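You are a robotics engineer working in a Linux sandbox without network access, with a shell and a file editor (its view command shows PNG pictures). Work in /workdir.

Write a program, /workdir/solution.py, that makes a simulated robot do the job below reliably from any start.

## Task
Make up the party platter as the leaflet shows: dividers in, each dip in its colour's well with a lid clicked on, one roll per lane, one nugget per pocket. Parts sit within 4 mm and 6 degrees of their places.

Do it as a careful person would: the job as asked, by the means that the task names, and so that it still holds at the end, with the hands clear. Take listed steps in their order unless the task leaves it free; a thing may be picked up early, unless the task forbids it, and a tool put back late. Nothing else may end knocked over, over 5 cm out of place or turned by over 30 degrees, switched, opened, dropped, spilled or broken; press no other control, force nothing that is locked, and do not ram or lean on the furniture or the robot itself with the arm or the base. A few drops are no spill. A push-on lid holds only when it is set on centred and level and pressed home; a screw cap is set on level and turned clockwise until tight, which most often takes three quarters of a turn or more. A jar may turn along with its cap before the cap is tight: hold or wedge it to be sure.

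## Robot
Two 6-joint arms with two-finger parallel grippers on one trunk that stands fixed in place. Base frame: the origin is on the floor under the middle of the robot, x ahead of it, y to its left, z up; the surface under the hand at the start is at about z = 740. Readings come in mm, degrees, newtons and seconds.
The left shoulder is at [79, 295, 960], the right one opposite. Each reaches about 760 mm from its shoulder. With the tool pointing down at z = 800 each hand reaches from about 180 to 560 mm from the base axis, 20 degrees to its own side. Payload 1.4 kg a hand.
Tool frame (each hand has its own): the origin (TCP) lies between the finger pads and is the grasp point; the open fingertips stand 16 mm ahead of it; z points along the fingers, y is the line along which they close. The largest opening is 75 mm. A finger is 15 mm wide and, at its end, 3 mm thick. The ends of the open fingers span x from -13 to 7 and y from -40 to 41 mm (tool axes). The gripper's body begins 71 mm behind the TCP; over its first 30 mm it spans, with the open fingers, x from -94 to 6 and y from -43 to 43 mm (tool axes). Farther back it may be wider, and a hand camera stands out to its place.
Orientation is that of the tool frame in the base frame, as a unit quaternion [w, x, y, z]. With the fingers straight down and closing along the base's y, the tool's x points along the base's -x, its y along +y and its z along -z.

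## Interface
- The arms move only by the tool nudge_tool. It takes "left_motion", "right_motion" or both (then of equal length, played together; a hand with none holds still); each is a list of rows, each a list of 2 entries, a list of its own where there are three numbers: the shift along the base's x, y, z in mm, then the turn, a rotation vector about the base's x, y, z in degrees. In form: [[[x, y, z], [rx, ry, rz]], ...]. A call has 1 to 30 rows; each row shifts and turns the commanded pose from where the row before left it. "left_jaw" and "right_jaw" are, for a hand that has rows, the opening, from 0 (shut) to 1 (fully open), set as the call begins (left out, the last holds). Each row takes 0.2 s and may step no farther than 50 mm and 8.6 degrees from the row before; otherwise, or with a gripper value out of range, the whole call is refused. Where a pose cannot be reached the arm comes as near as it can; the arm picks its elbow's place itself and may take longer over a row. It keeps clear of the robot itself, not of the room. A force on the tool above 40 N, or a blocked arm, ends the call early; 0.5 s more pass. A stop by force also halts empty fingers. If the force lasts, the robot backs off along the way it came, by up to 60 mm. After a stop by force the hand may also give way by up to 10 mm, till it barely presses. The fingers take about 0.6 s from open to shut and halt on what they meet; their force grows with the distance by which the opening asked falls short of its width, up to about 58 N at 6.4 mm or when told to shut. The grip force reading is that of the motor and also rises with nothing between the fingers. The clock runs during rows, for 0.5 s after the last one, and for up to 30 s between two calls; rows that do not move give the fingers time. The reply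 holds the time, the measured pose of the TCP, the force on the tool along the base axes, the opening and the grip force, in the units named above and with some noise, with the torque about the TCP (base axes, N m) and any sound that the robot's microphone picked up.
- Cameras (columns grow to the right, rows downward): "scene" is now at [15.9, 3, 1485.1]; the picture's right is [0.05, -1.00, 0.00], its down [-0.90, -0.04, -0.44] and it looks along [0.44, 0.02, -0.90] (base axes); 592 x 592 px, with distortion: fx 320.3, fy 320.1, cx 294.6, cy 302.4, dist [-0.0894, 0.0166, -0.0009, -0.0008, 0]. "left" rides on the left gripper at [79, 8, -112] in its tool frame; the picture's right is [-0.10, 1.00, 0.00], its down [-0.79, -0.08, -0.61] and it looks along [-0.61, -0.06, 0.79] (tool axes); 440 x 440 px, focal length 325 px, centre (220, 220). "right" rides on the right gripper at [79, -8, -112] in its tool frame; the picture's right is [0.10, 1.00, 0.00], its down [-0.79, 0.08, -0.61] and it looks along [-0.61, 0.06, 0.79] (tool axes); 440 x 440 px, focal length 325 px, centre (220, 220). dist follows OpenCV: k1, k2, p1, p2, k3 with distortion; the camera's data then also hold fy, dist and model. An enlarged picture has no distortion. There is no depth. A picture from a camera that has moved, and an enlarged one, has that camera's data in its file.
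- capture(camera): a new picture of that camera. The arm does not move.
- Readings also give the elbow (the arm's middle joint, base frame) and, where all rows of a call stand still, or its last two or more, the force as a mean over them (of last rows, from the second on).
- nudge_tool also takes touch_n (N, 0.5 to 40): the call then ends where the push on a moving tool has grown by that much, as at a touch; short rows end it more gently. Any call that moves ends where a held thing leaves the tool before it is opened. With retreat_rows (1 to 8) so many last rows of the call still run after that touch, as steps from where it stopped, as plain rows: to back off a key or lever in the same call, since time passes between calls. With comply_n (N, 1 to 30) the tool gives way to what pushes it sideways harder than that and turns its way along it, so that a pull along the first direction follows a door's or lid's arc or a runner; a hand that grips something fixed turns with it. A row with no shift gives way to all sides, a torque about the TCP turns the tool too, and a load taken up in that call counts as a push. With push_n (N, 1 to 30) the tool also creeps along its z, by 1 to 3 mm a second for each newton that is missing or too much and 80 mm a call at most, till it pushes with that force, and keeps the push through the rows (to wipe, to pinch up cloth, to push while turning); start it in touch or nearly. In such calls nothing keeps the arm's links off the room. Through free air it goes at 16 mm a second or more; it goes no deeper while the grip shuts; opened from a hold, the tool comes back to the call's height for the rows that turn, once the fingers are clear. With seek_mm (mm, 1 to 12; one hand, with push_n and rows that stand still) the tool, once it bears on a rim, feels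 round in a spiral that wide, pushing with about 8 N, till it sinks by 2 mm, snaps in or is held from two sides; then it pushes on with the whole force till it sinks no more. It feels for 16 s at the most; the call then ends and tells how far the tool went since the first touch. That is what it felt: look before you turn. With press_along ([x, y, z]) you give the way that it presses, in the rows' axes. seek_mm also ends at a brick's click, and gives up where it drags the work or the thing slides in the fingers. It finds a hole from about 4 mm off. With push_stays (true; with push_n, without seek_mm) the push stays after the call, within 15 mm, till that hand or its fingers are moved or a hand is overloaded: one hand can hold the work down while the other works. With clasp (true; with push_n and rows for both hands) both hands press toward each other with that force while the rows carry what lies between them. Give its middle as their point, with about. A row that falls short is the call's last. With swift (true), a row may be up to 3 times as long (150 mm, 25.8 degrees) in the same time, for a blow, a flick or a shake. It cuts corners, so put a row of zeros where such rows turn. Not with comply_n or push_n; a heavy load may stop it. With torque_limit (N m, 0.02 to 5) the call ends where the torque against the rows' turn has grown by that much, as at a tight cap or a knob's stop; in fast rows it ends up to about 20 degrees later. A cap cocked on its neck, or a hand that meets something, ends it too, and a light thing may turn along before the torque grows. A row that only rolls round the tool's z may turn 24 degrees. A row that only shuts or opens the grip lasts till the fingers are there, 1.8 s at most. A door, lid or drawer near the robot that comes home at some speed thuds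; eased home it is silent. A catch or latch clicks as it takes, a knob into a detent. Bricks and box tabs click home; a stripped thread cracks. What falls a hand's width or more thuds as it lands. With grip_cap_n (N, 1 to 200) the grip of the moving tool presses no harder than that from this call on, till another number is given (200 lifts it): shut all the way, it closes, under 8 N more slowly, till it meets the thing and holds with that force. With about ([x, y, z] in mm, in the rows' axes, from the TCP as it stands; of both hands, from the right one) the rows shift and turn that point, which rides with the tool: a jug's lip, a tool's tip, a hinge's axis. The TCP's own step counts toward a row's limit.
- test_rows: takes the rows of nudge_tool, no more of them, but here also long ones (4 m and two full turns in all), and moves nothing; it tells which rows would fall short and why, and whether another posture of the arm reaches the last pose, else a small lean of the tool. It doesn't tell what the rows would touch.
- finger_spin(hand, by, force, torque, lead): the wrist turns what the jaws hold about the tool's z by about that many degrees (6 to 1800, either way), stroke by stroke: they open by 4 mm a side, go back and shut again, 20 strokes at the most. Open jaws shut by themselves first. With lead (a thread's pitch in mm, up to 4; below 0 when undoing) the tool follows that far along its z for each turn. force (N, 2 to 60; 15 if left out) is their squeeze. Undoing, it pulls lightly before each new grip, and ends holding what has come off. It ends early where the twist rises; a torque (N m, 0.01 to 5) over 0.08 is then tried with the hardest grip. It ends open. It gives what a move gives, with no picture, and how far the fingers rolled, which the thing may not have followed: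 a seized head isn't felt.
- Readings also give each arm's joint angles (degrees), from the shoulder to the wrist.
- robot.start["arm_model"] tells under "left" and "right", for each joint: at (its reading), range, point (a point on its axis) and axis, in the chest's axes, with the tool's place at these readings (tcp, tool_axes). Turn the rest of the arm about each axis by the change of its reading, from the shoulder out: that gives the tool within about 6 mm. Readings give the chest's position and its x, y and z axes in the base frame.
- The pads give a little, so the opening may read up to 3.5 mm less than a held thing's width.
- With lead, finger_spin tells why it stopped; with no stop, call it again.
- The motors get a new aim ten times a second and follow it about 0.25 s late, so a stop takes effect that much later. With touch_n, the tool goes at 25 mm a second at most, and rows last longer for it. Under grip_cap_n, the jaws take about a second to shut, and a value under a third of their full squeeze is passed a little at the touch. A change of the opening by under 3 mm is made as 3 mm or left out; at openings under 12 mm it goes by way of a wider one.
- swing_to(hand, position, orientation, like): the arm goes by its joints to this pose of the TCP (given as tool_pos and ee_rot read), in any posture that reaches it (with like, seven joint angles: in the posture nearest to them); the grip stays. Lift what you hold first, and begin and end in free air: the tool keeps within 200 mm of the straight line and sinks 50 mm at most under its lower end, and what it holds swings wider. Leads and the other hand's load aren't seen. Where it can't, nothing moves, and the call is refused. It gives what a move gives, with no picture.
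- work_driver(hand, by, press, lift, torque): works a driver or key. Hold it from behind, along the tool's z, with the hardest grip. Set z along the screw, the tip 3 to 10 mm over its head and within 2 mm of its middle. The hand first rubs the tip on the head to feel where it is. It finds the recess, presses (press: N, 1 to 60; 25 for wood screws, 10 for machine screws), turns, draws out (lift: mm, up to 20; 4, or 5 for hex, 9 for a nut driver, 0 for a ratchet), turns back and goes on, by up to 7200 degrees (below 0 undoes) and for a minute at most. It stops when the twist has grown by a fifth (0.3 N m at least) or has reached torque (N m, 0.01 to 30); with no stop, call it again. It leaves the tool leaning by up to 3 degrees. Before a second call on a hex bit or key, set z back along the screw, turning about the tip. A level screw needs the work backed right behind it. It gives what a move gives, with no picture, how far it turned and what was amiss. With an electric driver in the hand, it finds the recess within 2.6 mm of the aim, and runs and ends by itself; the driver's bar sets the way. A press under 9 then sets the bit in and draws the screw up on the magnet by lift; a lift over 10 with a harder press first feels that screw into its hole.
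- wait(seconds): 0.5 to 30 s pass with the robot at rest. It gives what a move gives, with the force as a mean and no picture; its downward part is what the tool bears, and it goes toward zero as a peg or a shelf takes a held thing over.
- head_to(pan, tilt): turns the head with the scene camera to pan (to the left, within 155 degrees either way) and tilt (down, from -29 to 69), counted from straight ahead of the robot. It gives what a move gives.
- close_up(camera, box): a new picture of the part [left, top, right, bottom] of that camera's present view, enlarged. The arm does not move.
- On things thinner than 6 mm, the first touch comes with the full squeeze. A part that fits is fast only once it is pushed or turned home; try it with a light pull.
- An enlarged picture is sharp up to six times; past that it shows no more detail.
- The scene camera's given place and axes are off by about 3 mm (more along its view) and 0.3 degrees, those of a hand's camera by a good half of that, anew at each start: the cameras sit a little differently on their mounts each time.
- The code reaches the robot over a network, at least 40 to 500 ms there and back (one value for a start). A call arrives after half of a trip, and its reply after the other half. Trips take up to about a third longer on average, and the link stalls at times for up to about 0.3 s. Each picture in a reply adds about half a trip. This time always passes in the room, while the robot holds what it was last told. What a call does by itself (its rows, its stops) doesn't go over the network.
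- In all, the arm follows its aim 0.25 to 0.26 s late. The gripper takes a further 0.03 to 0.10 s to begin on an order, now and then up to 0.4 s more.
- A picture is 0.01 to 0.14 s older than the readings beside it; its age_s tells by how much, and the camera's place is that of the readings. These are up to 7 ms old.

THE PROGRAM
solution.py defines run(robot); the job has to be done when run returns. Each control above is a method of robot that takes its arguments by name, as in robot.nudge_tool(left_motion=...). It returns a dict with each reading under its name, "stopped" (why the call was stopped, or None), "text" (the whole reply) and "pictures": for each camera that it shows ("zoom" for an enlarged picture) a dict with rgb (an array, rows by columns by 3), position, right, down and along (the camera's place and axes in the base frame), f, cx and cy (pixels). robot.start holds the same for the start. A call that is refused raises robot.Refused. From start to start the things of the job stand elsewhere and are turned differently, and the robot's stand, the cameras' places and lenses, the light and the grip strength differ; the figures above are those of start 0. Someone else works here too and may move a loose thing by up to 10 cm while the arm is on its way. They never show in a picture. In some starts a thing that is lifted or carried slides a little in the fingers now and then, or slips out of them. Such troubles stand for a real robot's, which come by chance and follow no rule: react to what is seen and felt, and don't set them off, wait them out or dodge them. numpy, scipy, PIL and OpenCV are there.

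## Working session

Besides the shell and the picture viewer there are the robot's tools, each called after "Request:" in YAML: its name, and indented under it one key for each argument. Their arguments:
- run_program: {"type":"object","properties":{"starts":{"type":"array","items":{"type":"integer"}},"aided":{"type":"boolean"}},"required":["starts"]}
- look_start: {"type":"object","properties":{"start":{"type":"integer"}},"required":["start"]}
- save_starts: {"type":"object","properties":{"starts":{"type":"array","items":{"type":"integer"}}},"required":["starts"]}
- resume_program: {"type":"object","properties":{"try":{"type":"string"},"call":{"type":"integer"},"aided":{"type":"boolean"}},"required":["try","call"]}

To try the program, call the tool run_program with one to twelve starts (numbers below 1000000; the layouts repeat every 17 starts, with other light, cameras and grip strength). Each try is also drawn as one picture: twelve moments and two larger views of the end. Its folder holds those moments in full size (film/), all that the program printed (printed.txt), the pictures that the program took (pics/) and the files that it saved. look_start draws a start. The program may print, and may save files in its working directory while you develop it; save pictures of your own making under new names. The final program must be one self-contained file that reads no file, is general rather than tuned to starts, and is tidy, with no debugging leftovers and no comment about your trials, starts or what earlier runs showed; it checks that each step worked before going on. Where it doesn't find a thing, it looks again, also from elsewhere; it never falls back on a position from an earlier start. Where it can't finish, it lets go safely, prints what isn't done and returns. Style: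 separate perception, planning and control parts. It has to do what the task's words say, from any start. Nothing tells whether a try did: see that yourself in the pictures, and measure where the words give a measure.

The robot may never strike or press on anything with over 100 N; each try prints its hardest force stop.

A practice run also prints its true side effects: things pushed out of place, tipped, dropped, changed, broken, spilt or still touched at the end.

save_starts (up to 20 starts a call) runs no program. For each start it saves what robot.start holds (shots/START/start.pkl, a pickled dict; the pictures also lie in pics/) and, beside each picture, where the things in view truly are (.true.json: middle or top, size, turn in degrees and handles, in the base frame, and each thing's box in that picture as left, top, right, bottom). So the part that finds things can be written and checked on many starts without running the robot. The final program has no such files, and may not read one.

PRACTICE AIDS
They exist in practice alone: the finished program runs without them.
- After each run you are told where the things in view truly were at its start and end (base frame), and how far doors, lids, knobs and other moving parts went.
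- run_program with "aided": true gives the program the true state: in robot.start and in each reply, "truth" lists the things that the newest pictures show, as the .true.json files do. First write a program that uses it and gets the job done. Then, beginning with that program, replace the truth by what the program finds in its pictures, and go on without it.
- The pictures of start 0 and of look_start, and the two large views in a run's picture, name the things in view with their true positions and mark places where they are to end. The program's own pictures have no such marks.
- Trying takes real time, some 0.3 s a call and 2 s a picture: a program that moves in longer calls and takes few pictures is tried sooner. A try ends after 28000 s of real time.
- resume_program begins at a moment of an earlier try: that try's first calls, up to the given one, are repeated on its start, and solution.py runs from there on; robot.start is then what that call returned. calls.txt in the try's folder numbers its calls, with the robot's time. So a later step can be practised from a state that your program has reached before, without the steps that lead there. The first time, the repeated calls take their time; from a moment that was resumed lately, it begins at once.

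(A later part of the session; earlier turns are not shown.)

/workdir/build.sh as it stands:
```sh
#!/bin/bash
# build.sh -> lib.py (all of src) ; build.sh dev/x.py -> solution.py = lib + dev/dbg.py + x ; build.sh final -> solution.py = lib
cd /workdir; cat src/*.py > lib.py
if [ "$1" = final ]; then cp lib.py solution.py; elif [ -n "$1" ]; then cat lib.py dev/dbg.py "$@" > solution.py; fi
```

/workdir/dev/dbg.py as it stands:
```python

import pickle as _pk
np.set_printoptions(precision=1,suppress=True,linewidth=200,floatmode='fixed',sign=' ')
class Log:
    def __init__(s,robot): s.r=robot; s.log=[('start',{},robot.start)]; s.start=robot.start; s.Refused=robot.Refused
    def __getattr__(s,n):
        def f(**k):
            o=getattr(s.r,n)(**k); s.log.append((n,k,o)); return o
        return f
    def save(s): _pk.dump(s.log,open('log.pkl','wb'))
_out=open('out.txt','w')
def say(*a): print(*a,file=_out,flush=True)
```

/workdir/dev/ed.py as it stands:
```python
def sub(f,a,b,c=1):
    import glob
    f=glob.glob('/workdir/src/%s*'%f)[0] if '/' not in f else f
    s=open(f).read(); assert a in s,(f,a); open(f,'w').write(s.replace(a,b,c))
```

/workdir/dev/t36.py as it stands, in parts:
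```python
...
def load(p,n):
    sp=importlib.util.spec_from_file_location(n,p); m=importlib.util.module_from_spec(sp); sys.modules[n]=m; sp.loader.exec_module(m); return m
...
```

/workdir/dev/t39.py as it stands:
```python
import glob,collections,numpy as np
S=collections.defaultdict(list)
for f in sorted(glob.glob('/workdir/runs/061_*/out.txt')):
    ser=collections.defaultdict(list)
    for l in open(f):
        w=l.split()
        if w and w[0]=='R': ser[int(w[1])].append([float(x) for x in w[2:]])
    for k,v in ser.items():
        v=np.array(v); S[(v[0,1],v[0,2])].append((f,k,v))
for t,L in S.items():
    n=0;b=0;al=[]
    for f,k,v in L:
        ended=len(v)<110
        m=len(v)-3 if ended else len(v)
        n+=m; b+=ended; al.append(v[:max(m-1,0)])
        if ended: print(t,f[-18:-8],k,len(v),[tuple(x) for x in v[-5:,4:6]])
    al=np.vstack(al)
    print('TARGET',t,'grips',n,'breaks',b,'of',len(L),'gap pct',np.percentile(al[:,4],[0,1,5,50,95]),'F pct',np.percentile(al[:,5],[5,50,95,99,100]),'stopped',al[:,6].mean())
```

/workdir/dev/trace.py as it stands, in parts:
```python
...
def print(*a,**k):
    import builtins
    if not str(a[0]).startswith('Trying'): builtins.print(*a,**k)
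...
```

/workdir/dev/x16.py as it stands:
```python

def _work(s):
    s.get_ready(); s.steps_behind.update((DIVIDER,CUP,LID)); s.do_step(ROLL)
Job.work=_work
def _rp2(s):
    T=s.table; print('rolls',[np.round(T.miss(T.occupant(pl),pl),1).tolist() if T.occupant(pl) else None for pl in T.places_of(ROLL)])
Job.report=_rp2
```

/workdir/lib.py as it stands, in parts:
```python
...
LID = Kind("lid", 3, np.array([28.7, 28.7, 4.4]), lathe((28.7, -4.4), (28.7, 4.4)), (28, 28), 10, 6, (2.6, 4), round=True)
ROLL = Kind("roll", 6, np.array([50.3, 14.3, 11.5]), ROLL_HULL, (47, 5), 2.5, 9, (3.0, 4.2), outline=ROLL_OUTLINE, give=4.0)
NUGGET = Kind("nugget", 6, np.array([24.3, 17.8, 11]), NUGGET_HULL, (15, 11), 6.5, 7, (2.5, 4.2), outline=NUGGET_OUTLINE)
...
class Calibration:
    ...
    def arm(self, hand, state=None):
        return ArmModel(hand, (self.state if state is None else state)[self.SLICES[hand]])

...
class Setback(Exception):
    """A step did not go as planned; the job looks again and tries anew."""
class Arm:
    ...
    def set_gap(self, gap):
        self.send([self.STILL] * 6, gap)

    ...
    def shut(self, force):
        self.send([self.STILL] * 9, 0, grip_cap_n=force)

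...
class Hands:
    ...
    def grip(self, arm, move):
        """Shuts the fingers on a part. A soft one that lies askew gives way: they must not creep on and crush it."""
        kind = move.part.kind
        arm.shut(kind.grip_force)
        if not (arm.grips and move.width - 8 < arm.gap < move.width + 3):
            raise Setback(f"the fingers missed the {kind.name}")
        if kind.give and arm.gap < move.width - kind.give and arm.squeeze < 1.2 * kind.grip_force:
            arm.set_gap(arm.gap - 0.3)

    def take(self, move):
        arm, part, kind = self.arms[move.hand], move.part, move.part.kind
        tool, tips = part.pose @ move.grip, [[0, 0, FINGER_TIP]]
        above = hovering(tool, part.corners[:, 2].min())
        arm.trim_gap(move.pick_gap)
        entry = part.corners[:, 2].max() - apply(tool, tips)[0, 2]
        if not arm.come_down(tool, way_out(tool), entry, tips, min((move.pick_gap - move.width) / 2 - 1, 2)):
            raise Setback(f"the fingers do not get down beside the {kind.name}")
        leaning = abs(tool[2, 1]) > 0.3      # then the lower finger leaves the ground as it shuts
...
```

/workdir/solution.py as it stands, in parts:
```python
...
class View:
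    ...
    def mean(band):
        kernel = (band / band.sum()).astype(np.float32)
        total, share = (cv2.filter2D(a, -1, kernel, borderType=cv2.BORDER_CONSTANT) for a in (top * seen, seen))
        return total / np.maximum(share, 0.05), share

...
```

Request:
run_program:
  starts: [358,359,360,364,366,367]

```text
start 358: the program ran to its end; ended at 3374 s after 1611 calls; force stops 0; side effects: party roll2 broken; party roll4 broken; picture: runs/062_start358/film.png
truly, at the start (base frame, mm): party platter middle [409.0, -13.0, 755.0], turned -90.0 degrees; platter divider middle [445.0, -393.0, 767.0], turned -90.0 degrees; platter divider middle [445.0, -439.0, 767.0], turned -90.0 degrees; golden spring roll middle [294.0, 422.0, 760.0], turned 90.0 degrees; golden spring roll middle [342.0, 377.0, 760.0], turned -91.0 degrees; golden spring roll middle [400.0, 372.0, 760.0], turned -88.0 degrees; golden spring roll middle [458.0, 380.0, 760.0], turned -92.0 degrees; golden spring roll middle [516.0, 375.0, 760.0], turned -87.0 degrees; golden spring roll middle [594.0, 432.0, 760.0], turned 0.0 degrees; golden nugget middle [287.0, 239.0, 759.0], turned -84.0 degrees; golden nugget middle [401.0, 244.0, 759.0], turned -124.0 degrees; golden nugget middle [461.0, 251.0, 759.0], turned -86.0 degrees; golden nugget middle [548.0, 245.0, 759.0], turned 143.0 degrees; golden nugget middle [753.0, 226.0, 751.0], turned 60.0 degrees; chilli dip cup middle [477.0, -246.0, 764.0], turned -152.0 degrees; mustard dip cup middle [563.0, -241.0, 764.0], turned 57.0 degrees
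truly, at the end (base frame, mm): party platter middle [409.0, -13.0, 755.0], turned -90.0 degrees; platter divider middle [445.0, -393.0, 767.0], turned -90.0 degrees; platter divider middle [445.0, -439.0, 767.0], turned -90.0 degrees; golden spring roll middle [293.0, 424.0, 760.0], turned 90.0 degrees; golden spring roll middle [343.0, 386.0, 760.0], turned -91.0 degrees; golden spring roll middle [401.0, 376.0, 760.0], turned -89.0 degrees; golden spring roll middle [459.0, 390.0, 760.0], turned -92.0 degrees; golden spring roll middle [517.0, 375.0, 760.0], turned -86.0 degrees; golden spring roll middle [581.0, 434.0, 760.0], turned -1.0 degrees; golden nugget middle [287.0, 239.0, 759.0], turned -84.0 degrees; golden nugget middle [401.0, 244.0, 759.0], turned -124.0 degrees; golden nugget middle [584.0, 375.0, 759.0], turned 2.0 degrees; golden nugget middle [461.0, 251.0, 759.0], turned -86.0 degrees; golden nugget middle [548.0, 245.0, 759.0], turned 143.0 degrees; golden nugget middle [753.0, 226.0, 751.0], turned 60.0 degrees; chilli dip cup middle [477.0, -246.0, 764.0], turned -152.0 degrees

start 359: the program ran to its end; ended at 2699 s after 1349 calls; force stops 0; side effects: party roll0 broken; party roll2 broken; party roll3 broken; party roll5 broken; picture: runs/062_start359/film.png
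truly, at the start (base frame, mm): party platter middle [350.0, 34.0, 755.0], turned -90.0 degrees; platter divider middle [345.0, -343.0, 767.0], turned -90.0 degrees; platter divider middle [345.0, -389.0, 767.0], turned -90.0 degrees; golden spring roll middle [200.0, 401.0, 760.0], turned -87.0 degrees; golden spring roll middle [258.0, 407.0, 760.0], turned -92.0 degrees; golden spring roll middle [316.0, 401.0, 760.0], turned -89.0 degrees; golden spring roll middle [374.0, 407.0, 760.0], turned -93.0 degrees; golden spring roll middle [434.0, 466.0, 760.0], turned -78.0 degrees; golden spring roll middle [494.0, 471.0, 760.0], turned -86.0 degrees; golden nugget middle [200.0, 270.0, 759.0], turned -85.0 degrees; golden nugget middle [258.0, 278.0, 759.0], turned -96.0 degrees; golden nugget middle [316.0, 270.0, 759.0], turned 92.0 degrees; golden nugget middle [374.0, 278.0, 759.0], turned -87.0 degrees; golden nugget middle [462.0, 269.0, 759.0], turned 19.0 degrees; golden nugget middle [628.0, 313.0, 751.0], turned 85.0 degrees; chilli dip cup middle [335.0, -189.0, 764.0], turned -90.0 degrees
truly, at the end (base frame, mm): party platter middle [350.0, 34.0, 755.0], turned -90.0 degrees; platter divider middle [345.0, -343.0, 767.0], turned -90.0 degrees; platter divider middle [345.0, -389.0, 767.0], turned -90.0 degrees; golden spring roll middle [197.0, 411.0, 759.0], turned -87.0 degrees; golden spring roll middle [259.0, 432.0, 760.0], turned -92.0 degrees; golden spring roll middle [317.0, 402.0, 760.0], turned -89.0 degrees; golden spring roll middle [373.0, 411.0, 760.0], turned -94.0 degrees; golden spring roll middle [432.0, 473.0, 760.0], turned -78.0 degrees; golden spring roll middle [494.0, 472.0, 760.0], turned -86.0 degrees; golden nugget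 middle [200.0, 270.0, 759.0], turned -85.0 degrees; golden nugget middle [258.0, 278.0, 759.0], turned -96.0 degrees; golden nugget middle [316.0, 270.0, 759.0], turned 92.0 degrees; golden nugget middle [374.0, 278.0, 759.0], turned -87.0 degrees; golden nugget middle [462.0, 269.0, 759.0], turned 19.0 degrees; golden nugget middle [628.0, 313.0, 751.0], turned 85.0 degrees; chilli dip cup middle [335.0, -189.0, 764.0], turned -90.0 degrees

start 360: the program ran to its end; ended at 2998 s after 1523 calls; force stops 0; side effects: party roll0 broken; party roll3 broken; party roll5 broken; picture: runs/062_start360/film.png
truly, at the start (base frame, mm): party platter middle [365.0, -75.0, 755.0], turned -91.0 degrees; platter divider middle [327.0, -461.0, 767.0], turned -91.0 degrees; golden spring roll middle [200.0, 301.0, 760.0], turned -87.0 degrees; golden spring roll middle [258.0, 307.0, 760.0], turned -92.0 degrees; golden spring roll middle [316.0, 301.0, 760.0], turned -89.0 degrees; golden spring roll middle [374.0, 307.0, 760.0], turned -93.0 degrees; golden spring roll middle [432.0, 301.0, 760.0], turned -88.0 degrees; golden spring roll middle [490.0, 307.0, 760.0], turned -91.0 degrees; golden nugget middle [200.0, 170.0, 759.0], turned -85.0 degrees; golden nugget middle [258.0, 178.0, 759.0], turned -96.0 degrees; golden nugget middle [316.0, 170.0, 759.0], turned 92.0 degrees; golden nugget middle [388.0, 147.0, 759.0], turned -63.0 degrees; golden nugget middle [616.0, 183.0, 751.0], turned 11.0 degrees; chilli dip cup middle [353.0, -317.0, 764.0], turned -93.0 degrees; mustard dip cup middle [460.0, -325.0, 764.0], turned -173.0 degrees; plum dip cup middle [225.0, -305.0, 764.0], turned -91.0 degrees
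truly, at the end (base frame, mm): party platter middle [365.0, -75.0, 755.0], turned -91.0 degrees; platter divider middle [327.0, -461.0, 767.0], turned -91.0 degrees; platter divider middle [326.0, -507.0, 767.0], turned -91.0 degrees; golden spring roll middle [202.0, 303.0, 759.0], turned -87.0 degrees; golden spring roll middle [264.0, 317.0, 760.0], turned -91.0 degrees; golden spring roll middle [317.0, 309.0, 760.0], turned -89.0 degrees; golden spring roll middle [378.0, 310.0, 760.0], turned -93.0 degrees; golden spring roll middle [435.0, 313.0, 760.0], turned -88.0 degrees; golden spring roll middle [494.0, 309.0, 760.0], turned -91.0 degrees; golden nugget middle [200.0, 170.0, 759.0], turned -85.0 degrees; golden nugget middle [258.0, 178.0, 759.0], turned -96.0 degrees; golden nugget middle [316.0, 170.0, 759.0], turned 92.0 degrees; golden nugget middle [388.0, 147.0, 759.0], turned -63.0 degrees; golden nugget middle [616.0, 183.0, 751.0], turned 11.0 degrees; golden nugget middle [479.0, 198.0, 759.0], turned 156.0 degrees; chilli dip cup middle [353.0, -317.0, 764.0], turned -93.0 degrees

start 364: the program ran to its end; ended at 2720 s after 1211 calls; force stops 0; side effects: party roll1 broken; party roll3 broken; party roll4 broken; party roll5 broken; picture: runs/062_start364/film.png
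truly, at the start (base frame, mm): party platter middle [463.0, -53.0, 755.0], turned -91.0 degrees; platter divider middle [445.0, -443.0, 767.0], turned -90.0 degrees; platter divider middle [445.0, -489.0, 767.0], turned -90.0 degrees; golden spring roll middle [293.0, 340.0, 760.0], turned -88.0 degrees; golden spring roll middle [351.0, 346.0, 760.0], turned -93.0 degrees; golden spring roll middle [409.0, 339.0, 760.0], turned -90.0 degrees; golden spring roll middle [467.0, 345.0, 760.0], turned -94.0 degrees; golden spring roll middle [539.0, 376.0, 760.0], turned 96.0 degrees; golden spring roll middle [626.0, 333.0, 758.0], turned 151.0 degrees; golden nugget middle [292.0, 209.0, 759.0], turned -86.0 degrees; golden nugget middle [350.0, 217.0, 759.0], turned -97.0 degrees; golden nugget middle [408.0, 208.0, 759.0], turned 91.0 degrees; golden nugget middle [468.0, 201.0, 759.0], turned 89.0 degrees; golden nugget middle [524.0, 207.0, 759.0], turned 85.0 degrees; golden nugget middle [598.0, 230.0, 759.0], turned 11.0 degrees; chilli dip cup middle [435.0, -289.0, 764.0], turned -90.0 degrees
truly, at the end (base frame, mm): party platter middle [463.0, -53.0, 755.0], turned -91.0 degrees; platter divider middle [445.0, -443.0, 767.0], turned -90.0 degrees; platter divider middle [445.0, -489.0, 767.0], turned -90.0 degrees; golden spring roll middle [295.0, 356.0, 760.0], turned -87.0 degrees; golden spring roll middle [353.0, 348.0, 760.0], turned -93.0 degrees; golden spring roll middle [409.0, 348.0, 760.0], turned -90.0 degrees; golden spring roll middle [467.0, 351.0, 760.0], turned -94.0 degrees; golden spring roll middle [540.0, 375.0, 760.0], turned 95.0 degrees; golden spring roll middle [628.0, 333.0, 757.0], turned 150.0 degrees; golden nugget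 middle [292.0, 209.0, 759.0], turned -86.0 degrees; golden nugget middle [350.0, 217.0, 759.0], turned -97.0 degrees; golden nugget middle [408.0, 208.0, 759.0], turned 91.0 degrees; golden nugget middle [468.0, 201.0, 759.0], turned 89.0 degrees; golden nugget middle [524.0, 207.0, 759.0], turned 85.0 degrees; golden nugget middle [598.0, 230.0, 759.0], turned 11.0 degrees; chilli dip cup middle [435.0, -289.0, 764.0], turned -90.0 degrees

start 366: the program ran to its end; ended at 2742 s after 1433 calls; force stops 0; side effects: party roll0 broken; party roll1 broken; party roll4 broken; party roll5 broken; picture: runs/062_start366/film.png
truly, at the start (base frame, mm): party platter middle [400.0, -16.0, 755.0], turned -90.0 degrees; platter divider middle [389.0, -405.0, 767.0], turned -88.0 degrees; platter divider middle [391.0, -451.0, 767.0], turned -88.0 degrees; golden spring roll middle [299.0, 443.0, 752.0], turned -1.0 degrees; golden spring roll middle [304.0, 357.0, 760.0], turned -92.0 degrees; golden spring roll middle [362.0, 351.0, 760.0], turned -89.0 degrees; golden spring roll middle [420.0, 357.0, 760.0], turned -93.0 degrees; golden spring roll middle [478.0, 351.0, 760.0], turned -88.0 degrees; golden spring roll middle [536.0, 358.0, 760.0], turned -91.0 degrees; golden nugget middle [237.0, 309.0, 759.0], turned 138.0 degrees; golden nugget middle [294.0, 236.0, 759.0], turned -1.0 degrees; golden nugget middle [362.0, 220.0, 759.0], turned 92.0 degrees; golden nugget middle [420.0, 228.0, 759.0], turned -87.0 degrees; golden nugget middle [564.0, 243.0, 759.0], turned -162.0 degrees; chilli dip cup middle [373.0, -252.0, 764.0], turned -88.0 degrees; mustard dip cup middle [517.0, -247.0, 764.0], turned -133.0 degrees
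truly, at the end (base frame, mm): party platter middle [400.0, -16.0, 755.0], turned -90.0 degrees; platter divider middle [389.0, -405.0, 767.0], turned -88.0 degrees; platter divider middle [391.0, -451.0, 767.0], turned -88.0 degrees; golden spring roll middle [314.0, 445.0, 751.0], turned 0.0 degrees; golden spring roll middle [304.0, 358.0, 760.0], turned -92.0 degrees; golden spring roll middle [362.0, 360.0, 760.0], turned -89.0 degrees; golden spring roll middle [420.0, 369.0, 760.0], turned -92.0 degrees; golden spring roll middle [477.0, 354.0, 760.0], turned -88.0 degrees; golden spring roll middle [538.0, 360.0, 760.0], turned -91.0 degrees; golden nugget middle [237.0, 309.0, 759.0], turned 138.0 degrees; golden nugget middle [294.0, 236.0, 759.0], turned -1.0 degrees; golden nugget middle [362.0, 220.0, 759.0], turned 92.0 degrees; golden nugget middle [420.0, 228.0, 759.0], turned -87.0 degrees; golden nugget middle [564.0, 243.0, 759.0], turned -162.0 degrees; golden nugget middle [768.0, 246.0, 751.0], turned 137.0 degrees; chilli dip cup middle [373.0, -252.0, 764.0], turned -88.0 degrees

start 367: the program ran to its end; ended at 1711 s after 862 calls; force stops 0; side effects: party roll0 broken; party roll1 broken; party roll2 broken; party roll3 broken; party roll4 broken; party roll5 broken; picture: runs/062_start367/film.png
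truly, at the start (base frame, mm): party platter middle [450.0, 34.0, 755.0], turned -90.0 degrees; platter divider middle [433.0, -354.0, 767.0], turned -90.0 degrees; platter divider middle [433.0, -400.0, 767.0], turned -90.0 degrees; golden spring roll middle [300.0, 401.0, 760.0], turned -87.0 degrees; golden spring roll middle [358.0, 407.0, 760.0], turned -92.0 degrees; golden spring roll middle [416.0, 401.0, 760.0], turned -89.0 degrees; golden spring roll middle [474.0, 407.0, 760.0], turned -93.0 degrees; golden spring roll middle [532.0, 401.0, 760.0], turned -88.0 degrees; golden spring roll middle [618.0, 489.0, 758.0], turned -119.0 degrees; golden nugget middle [286.0, 274.0, 759.0], turned -74.0 degrees; golden nugget middle [358.0, 278.0, 759.0], turned -96.0 degrees; golden nugget middle [416.0, 270.0, 759.0], turned 92.0 degrees; golden nugget middle [474.0, 278.0, 759.0], turned -87.0 degrees; golden nugget middle [630.0, 299.0, 756.0], turned 89.0 degrees; chilli dip cup middle [423.0, -200.0, 764.0], turned -90.0 degrees; mustard dip cup middle [518.0, -199.0, 764.0], turned -90.0 degrees
truly, at the end (base frame, mm): party platter middle [450.0, 34.0, 755.0], turned -90.0 degrees; platter divider middle [433.0, -354.0, 767.0], turned -90.0 degrees; platter divider middle [433.0, -400.0, 767.0], turned -90.0 degrees; golden spring roll middle [302.0, 404.0, 760.0], turned -87.0 degrees; golden spring roll middle [359.0, 412.0, 760.0], turned -92.0 degrees; golden spring roll middle [419.0, 402.0, 760.0], turned -89.0 degrees; golden spring roll middle [475.0, 407.0, 760.0], turned -93.0 degrees; golden spring roll middle [532.0, 404.0, 760.0], turned -88.0 degrees; golden spring roll middle [620.0, 500.0, 757.0], turned -120.0 degrees; golden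 nugget middle [286.0, 274.0, 759.0], turned -74.0 degrees; golden nugget middle [358.0, 278.0, 759.0], turned -96.0 degrees; golden nugget middle [416.0, 270.0, 759.0], turned 92.0 degrees; golden nugget middle [474.0, 278.0, 759.0], turned -87.0 degrees; golden nugget middle [634.0, 368.0, 753.0], turned -86.0 degrees; golden nugget middle [631.0, 299.0, 755.0], turned 87.0 degrees; chilli dip cup middle [423.0, -200.0, 764.0], turned -90.0 degrees
```

```bash
cd /workdir; cp tmp/final_053.py solution.py; sed -e 's/061_/062_/' dev/t39.py > dev/t42.py; python3 dev/t42.py | sed 's/np.float64//g; s/[()]//g'; python3 - <<'E'
import glob,collections,numpy as np
S=collections.defaultdict(list)
for f in sorted(glob.glob('/workdir/runs/06[12]_*/out.txt')):
    ser=collections.defaultdict(list)
    for l in open(f):
        w=l.split()
        if w and w[0]=='R': ser[int(w[1])].append([float(x) for x in w[2:]])
    for k,v in ser.items():
        v=np.array(v); S[(v[0,1],v[0,2])].append(v[:-4])
for t in sorted(S):
    v=np.vstack(S[t]); c=collections.Counter((v[:,4]*2).round()/2)
    print(t,len(v),'start %.1f'%v[:,3].mean(),' '.join('%.1f:%d%%'%(g,100*n/len(v)) for g,n in sorted(c.items()) if n>len(v)/100))
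E
```

```text
33.6, 1.6 2_start359 5 70 [25.0, 1.2, 24.3, 2.1, 23.7, 1.6, 17.9, 3.7, 21.1, 2.2]
33.6, 1.6 2_start364 4 4 [26.8, 2.0, 16.8, 1.2, 18.6, 4.3, 20.8, 0.4]
33.6, 1.6 2_start366 5 100 [24.1, 1.7, 23.0, 3.7, 24.4, 1.2, 19.9, 6.1, 20.7, 3.6]
33.6, 1.6 2_start367 5 72 [24.1, 4.1, 24.7, 2.7, 19.1, 6.4, 21.6, 2.3, 20.3, 3.2]
TARGET 33.6, 1.6 grips 454 breaks 4 of 6 gap pct [21.1   22.841 23.    24.4   26.9  ] F pct [1.    3.2   5.565 6.    6.6  ] stopped 0.0
42.2, 1.6 2_start359 0 28 [26.2, 0.9, 26.6, 1.4, 18.2, 4.4, 20.5, 1.4, 20.8, 1.6]
42.2, 1.6 2_start364 5 64 [23.6, 3.6, 23.2, 4.5, 20.2, 5.5, 21.0, 4.3, 20.8, 4.2]
42.2, 1.6 2_start367 0 59 [26.1, 1.0, 23.0, 4.8, 20.3, 5.0, 21.1, 3.6, 23.2, 1.2]
TARGET 42.2, 1.6 grips 472 breaks 3 of 6 gap pct [22.5  22.6  23.   25.45 26.9 ] F pct [0.9  2.05 5.4  6.07 6.4 ] stopped 0.0
36.6, 1.6 2_start358 2 33 [25.6, 1.5, 23.4, 4.9, 19.5, 5.7, 21.8, 2.5, 21.4, 1.9]
36.6, 1.6 2_start360 4 80 [23.8, 3.5, 25.0, 1.7, 19.9, 5.4, 20.7, 4.2, 20.7, 4.4]
36.6, 1.6 2_start366 1 30 [26.6, 1.4, 21.0, 6.3, 21.6, 3.9, 21.6, 4.1, 23.8, 1.2]
36.6, 1.6 2_start367 1 50 [23.9, 4.1, 23.9, 4.1, 20.3, 5.6, 23.6, 1.6, 21.2, 3.4]
TARGET 36.6, 1.6 grips 401 breaks 4 of 6 gap pct [21.8 22.6 23.  24.4 26.9] F pct [1.    3.6   5.8   6.112 7.6  ] stopped 0.0
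42.6, 1.6 2_start359 2 49 [24.3, 3.8, 24.0, 4.5, 20.5, 5.7, 23.7, 0.6, 21.4, 4.2]
42.6, 1.6 2_start360 5 20 [24.2, 3.5, 17.6, 19.6, 21.1, 2.0, 21.4, 2.0, 20.7, 2.0]
42.6, 1.6 2_start364 1 22 [23.4, 5.5, 26.6, 1.6, 20.4, 4.9, 21.2, 3.6, 20.8, 3.9]
42.6, 1.6 2_start366 2 48 [23.8, 3.9, 25.2, 2.6, 21.0, 5.4, 21.0, 4.1, 22.4, 2.2]
42.6, 1.6 2_start367 2 30 [26.5, 1.0, 26.6, 1.2, 20.3, 5.9, 23.6, 1.1, 23.8, 0.7]
TARGET 42.6, 1.6 grips 264 breaks 5 of 6 gap pct [22.6 23.  23.4 24.3 26.9] F pct [0.985 3.7   5.6   6.2   6.6  ] stopped 0.0
43.1, 1.6 2_start358 4 17 [23.7, 3.9, 26.9, 1.1, 18.9, 5.9, 21.8, 2.2, 21.8, 1.6]
43.1, 1.6 2_start367 3 5 [23.2, 5.6, 25.7, 1.7, 19.1, 6.6, 21.4, 2.2, 21.8, 1.3]
TARGET 43.1, 1.6 grips 456 breaks 2 of 6 gap pct [21.6 21.8 23.2 24.3 25.9] F pct [1.4 3.7 5.6 6.3 6.5] stopped 0.0
42.6, 1.9 2_start359 4 40 [23.7, 5.4, 17.6, 15.1, 21.4, 1.3, 20.5, 2.1, 18.6, 5.3]
42.6, 1.9 2_start360 1 33 [23.8, 4.7, 24.6, 4.1, 20.3, 4.3, 21.8, 2.1, 20.7, 3.9]
42.6, 1.9 2_start364 3 51 [24.4, 1.8, 23.0, 3.7, 20.6, 5.3, 20.6, 5.7, 21.4, 4.1]
42.6, 1.9 2_start366 4 36 [24.1, 3.8, 20.4, 9.0, 23.5, 1.6, 23.8, 1.2, 22.1, 3.0]
42.6, 1.9 2_start367 4 33 [23.8, 5.4, 23.8, 4.6, 18.7, 6.5, 21.1, 2.5, 21.2, 2.0]
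TARGET 42.6, 1.9 grips 288 breaks 5 of 6 gap pct [21.8  22.   22.81 24.   26.6 ] F pct [1.305 3.8   5.9   6.4   7.   ] stopped 0.0
(np.float64(0.0), np.float64(1.6)) 1336 start 44.2 24.5:24% 25.0:11% 25.5:1% 26.0:29% 26.5:24% 27.0:7%
(np.float64(0.0), np.float64(2.5)) 496 start 44.2 22.0:13% 22.5:19% 23.0:14% 23.5:13% 24.0:5% 24.5:5% 25.0:1% 25.5:9% 26.0:10% 26.5:4%
(np.float64(25.4), np.float64(2.5)) 601 start 44.2 23.0:1% 23.5:16% 24.0:3% 24.5:9% 25.5:31% 26.0:34% 26.5:1%
(np.float64(33.6), np.float64(1.6)) 442 start 33.5 23.0:9% 23.5:7% 24.0:19% 24.5:26% 25.0:5% 25.5:3% 26.0:2% 26.5:18% 27.0:6%
(np.float64(36.6), np.float64(1.6)) 389 start 36.5 22.5:1% 23.0:7% 23.5:10% 24.0:17% 24.5:22% 25.0:1% 25.5:2% 26.0:1% 26.5:23% 27.0:11%
(np.float64(42.2), np.float64(1.6)) 457 start 42.2 22.5:1% 23.0:5% 23.5:8% 24.0:23% 24.5:10% 25.0:1% 26.0:14% 26.5:29% 27.0:5%
(np.float64(42.6), np.float64(1.6)) 255 start 42.5 23.0:3% 23.5:11% 24.0:24% 24.5:24% 25.5:2% 26.0:1% 26.5:20% 27.0:9%
(np.float64(42.6), np.float64(1.9)) 279 start 42.5 22.0:2% 22.5:1% 23.0:13% 23.5:20% 24.0:20% 24.5:21% 25.0:2% 25.5:8% 26.5:7%
(np.float64(43.1), np.float64(1.6)) 438 start 43.1 22.0:1% 23.0:4% 23.5:8% 24.0:33% 24.5:26% 25.0:5% 25.5:7% 26.0:8% 27.0:1%
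```

```bash
cd /workdir; cat > dev/t43.py <<'E'
import pickle,glob,numpy as np
rows=[]
for d in sorted(glob.glob('/workdir/runs/0[345]*')):
    run=int(d[14:17])
    if run<33 or run==50: continue
    try: L=pickle.load(open(d+'/log.pkl','rb'))
    except Exception: continue
    for i,(name,k,o) in enumerate(L):
        if name=='nudge_tool' and isinstance(o,dict) and k.get('grip_cap_n',99)<=3.2 and i:
            h='left' if 'left_motion' in k else 'right'
            g=[(o[h+'_finger_gap'],o[h+'_finger_force'])]; stop=0
            for n2,k2,o2 in L[i+1:]:
                if h+'_jaw' in k2: break
                if isinstance(o2,dict) and h+'_finger_gap' in o2:
                    if o2.get('stopped') and 'left the tool' in o2['stopped']: stop=1; break
                    g.append((o2[h+'_finger_gap'],o2[h+'_finger_force']))
            g=np.array(g)
            rows.append((run,int(d.split('start')[1]),i,k['grip_cap_n'],*g[0],*g[-1],len(g),stop,g[:,1].max()))
R=np.array(rows); np.save('/workdir/tmp/holds.npy',R)
E
python3 dev/t43.py; python3 - <<'E'
import numpy as np
np.set_printoptions(suppress=True,linewidth=150)
R=np.load('/workdir/tmp/holds.npy'); R=R[(R[:,4]>20)&(R[:,8]>3)]
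for cap in (1.6,2.5):
    r=R[R[:,3]==cap]; m=r[:,4]-r[:,6]>1.2
    print(cap,len(r),'crept',m.sum()); print(r[m][:,[0,1,2,4,5,6,7,9,10]][:25])
E
```

```text
1.6 130 crept 1
[[ 33.   51.  575.   25.9   1.5  21.6   3.8   0.    5.3]]
2.5 367 crept 2
[[ 36.   25.  109.   26.2   2.   22.6   6.3   0.    6.3]
 [ 48.  178.  216.   23.4   1.6  16.    6.    0.   17. ]]
```

```bash
cd /workdir; grep -n "grip_force\|\.give\|give:" src/*.py | grep -v "^src/85"; sed -n 40,78p src/75_moves.py; sed -n 55,80p src/30_parts.py
```

```text
src/30_parts.py:43:    grip_force: float
src/30_parts.py:48:    give: float = 0.0          # by how much a soft one may be squeezed in the grip
src/75_moves.py:74:    if not kind.give:
LYING_CUP_GRIPS = Grips(CUP, (13,), (11, 8), (90, 270), range(-115, 126, 5))
UPTURNED_CUP_GRIPS = Grips(CUP, (0,), (11, 8), (90, 270), range(115, 246, 5), best_tilt=180)
ROLL_NUDGES = Rakes(ROLL, (0, 180), range(20, -36, -4), range(9, -6, -1), (26,))
GRIPS = {
    DIVIDER: Grips(DIVIDER, (9,), (10, 6), (0, 180), range(-20, 41, 5), alongs=range(-60, 61, 15), best_tilt=15),
    CUP: Grips(CUP, (13,), (11, 8), ALL_ROUND, range(-20, 46, 5)),
    LID: Grips(LID, (1.5,), (4, 3, 2), ALL_ROUND, range(-20, 36, 5)),
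    ROLL: Grips(ROLL, (0,), (7, 5, 3, 1), (0, 180), range(-30, 41, 10), range(-42, 43, 6), range(-30, 31, 15)),
    NUGGET: Grips(NUGGET, (0, 3), (7, 5, 3, 0, -3), ALL_ROUND, (*range(-30, 31, 10), 36, 42, 46, 49, 52),
                  (-20, -14, -7, 0, 7, 14, 20), safe_lean=10),
}

# Each: how much wider than the part the fingers open, the margins beside and under them, and what that costs.
PICK_OPENINGS = ((15, 4, 1.8, 0.0), (9, 2, 1.8, 0.7), (5.5, 1, 0.5, 2.5), (6, 1, -1, 8.0))
RELEASE_OPENINGS = ((9, 3, 2.2, 0.0), (5.5, 2, 2.2, 0.3), (5, 1, 1, 1.8))
STAYING_SHUT = ((0, 4, 3, 0.0), (0, 1, 1, 4.0))


def grips_for(kind, pose):
    if fallen(kind, pose):
        return UPTURNED_CUP_GRIPS if upturned(pose) else LYING_CUP_GRIPS
    return GRIPS[kind]


def like_turns(kind):
    """Turns after which a part fills the same spot."""
    return range(0, 360, 30 if kind.round else 180)


def pick_openings(kind):
    """The fingers shut step by step; on a soft part, a step is to end just after they have met it.

    They also meet it more gently after a longer run-up.
    """
    if not kind.give:
        return PICK_OPENINGS
    return [(JAW_STEP * round(wider / JAW_STEP) + 0.6, margin, headroom, 1.8 * price)
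            for wider, margin, headroom, price in PICK_OPENINGS]

def lathe(*rings, count=16):
    return np.vstack([circle(count) * radius + UP * z for radius, z in rings])


def roll_shape(*half_section):
    section = np.vstack([half_section, np.multiply(half_section, (-1, 1))])
    return np.vstack([np.c_[np.full(len(section), x), section * size]
                      for x, size in ((-49.8, 0.74), (-45.1, 1), (45.1, 1), (49.8, 0.74))])


# A roll as the fingers meet it, and as it is seen, with its flanks sagging.
ROLL_HULL = roll_shape((0, 11.4), (6.4, 10.7), (10.6, 8.5), (13.3, 5.1), (14.2, 0), (13.3, -5.1), (10.6, -8.5), (6.4, -10.7), (0, -11.4))
ROLL_OUTLINE = roll_shape((4, 10.4), (10.2, 6.7), (15, -1.5), (14.3, -7), (9, -11.4))

# A nugget as it is seen, crumbs and all.
NUGGET_OUTLINE = np.array([
    [4, 0, 11], [-5.5, 3.5, 11], [1, -7, 10.5], [6.5, 6, 9.5], [-13, -1.5, 11.5], [12, -5.5, 10], [-4.5, 11, 9.5],
    [15, 4, 7.5], [7.5, -13, 9], [6.5, 13, 6.5], [-14.5, -7.5, 9], [0.5, -17.5, 6.5], [16.5, 11.5, 4],
    [-20.5, 4, 4], [18.5, -16, 4.5], [-1, 19.5, 3.5], [-17.5, -15.5, 2], [7.5, -18.5, 3], [10.5, 17, 3],
    [25.5, -9, 3], [-9, 17.5, 2.5], [23, 12.5, -1], [-23.5, 3.5, -3], [6.5, 18.5, 2], [-22, -13, 0], [-24, 0, 1],
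    [23.5, -11, -7], [-5, 18, -3], [-15.5, -14.5, -10], [23, 9, -8], [5.5, -19, -2], [-22.5, -6.5, -9],
    [24, -10, -8.5], [-9.5, 16, -4.5], [-3.5, -16, -8.5], [21.5, 14.5, -7], [-23, 3, -9], [15, -16, -6],
    [-7.5, -12.5, -11.5], [-13, 3.5, -10], [3, 8, -10.5], [7, -1, -11], [-2.5, 2.5, -11]])
NUGGET_HULL = NUGGET_OUTLINE * [0.98, 0.93, 0.96]

DIVIDER = Kind("divider", 2, np.array([120, 2, 19.0]), block([120, 2, 19]), (120, 2), 45, 21, (3.8, 3))
```

```bash
cd /workdir; python3 - <<'E'
import sys; sys.path[:0]=['dev']
from ed import *
sub('30','ROLL_HULL, (47, 5), 2.5, 9,','ROLL_HULL, (47, 5), 1.6, 9,')
sub('85','''        """Shuts the fingers on a part. A soft one that lies askew gives way: they must not creep on and crush it."""
        kind = move.part.kind
        arm.shut(kind.grip_force)
        if not (arm.grips and move.width - 8 < arm.gap < move.width + 3):
            raise Setback(f"the fingers missed the {kind.name}")
''','''        """Shuts the fingers on a part.

        They stop at the first touch of a soft one, and begin anew if that holds it too lightly for its overhang.
        One that lies askew gives way: they must not creep on and crush it.
        """
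        kind = move.part.kind
        needed = np.interp(abs(move.grip[0, 3]), (5, 12), (1.1, 2.7)) if kind.give else 0
        for again in range(6):
            if again:
                arm.set_gap(move.pick_gap)
            arm.shut(kind.grip_force)
            if not (arm.grips and move.width - 8 < arm.gap < move.width + 3):
                raise Setback(f"the fingers missed the {kind.name}")
            if arm.squeeze >= needed:
                break
''')
E
./build.sh dev/trace.py dev/x16.py
```

```text
(no output)
```

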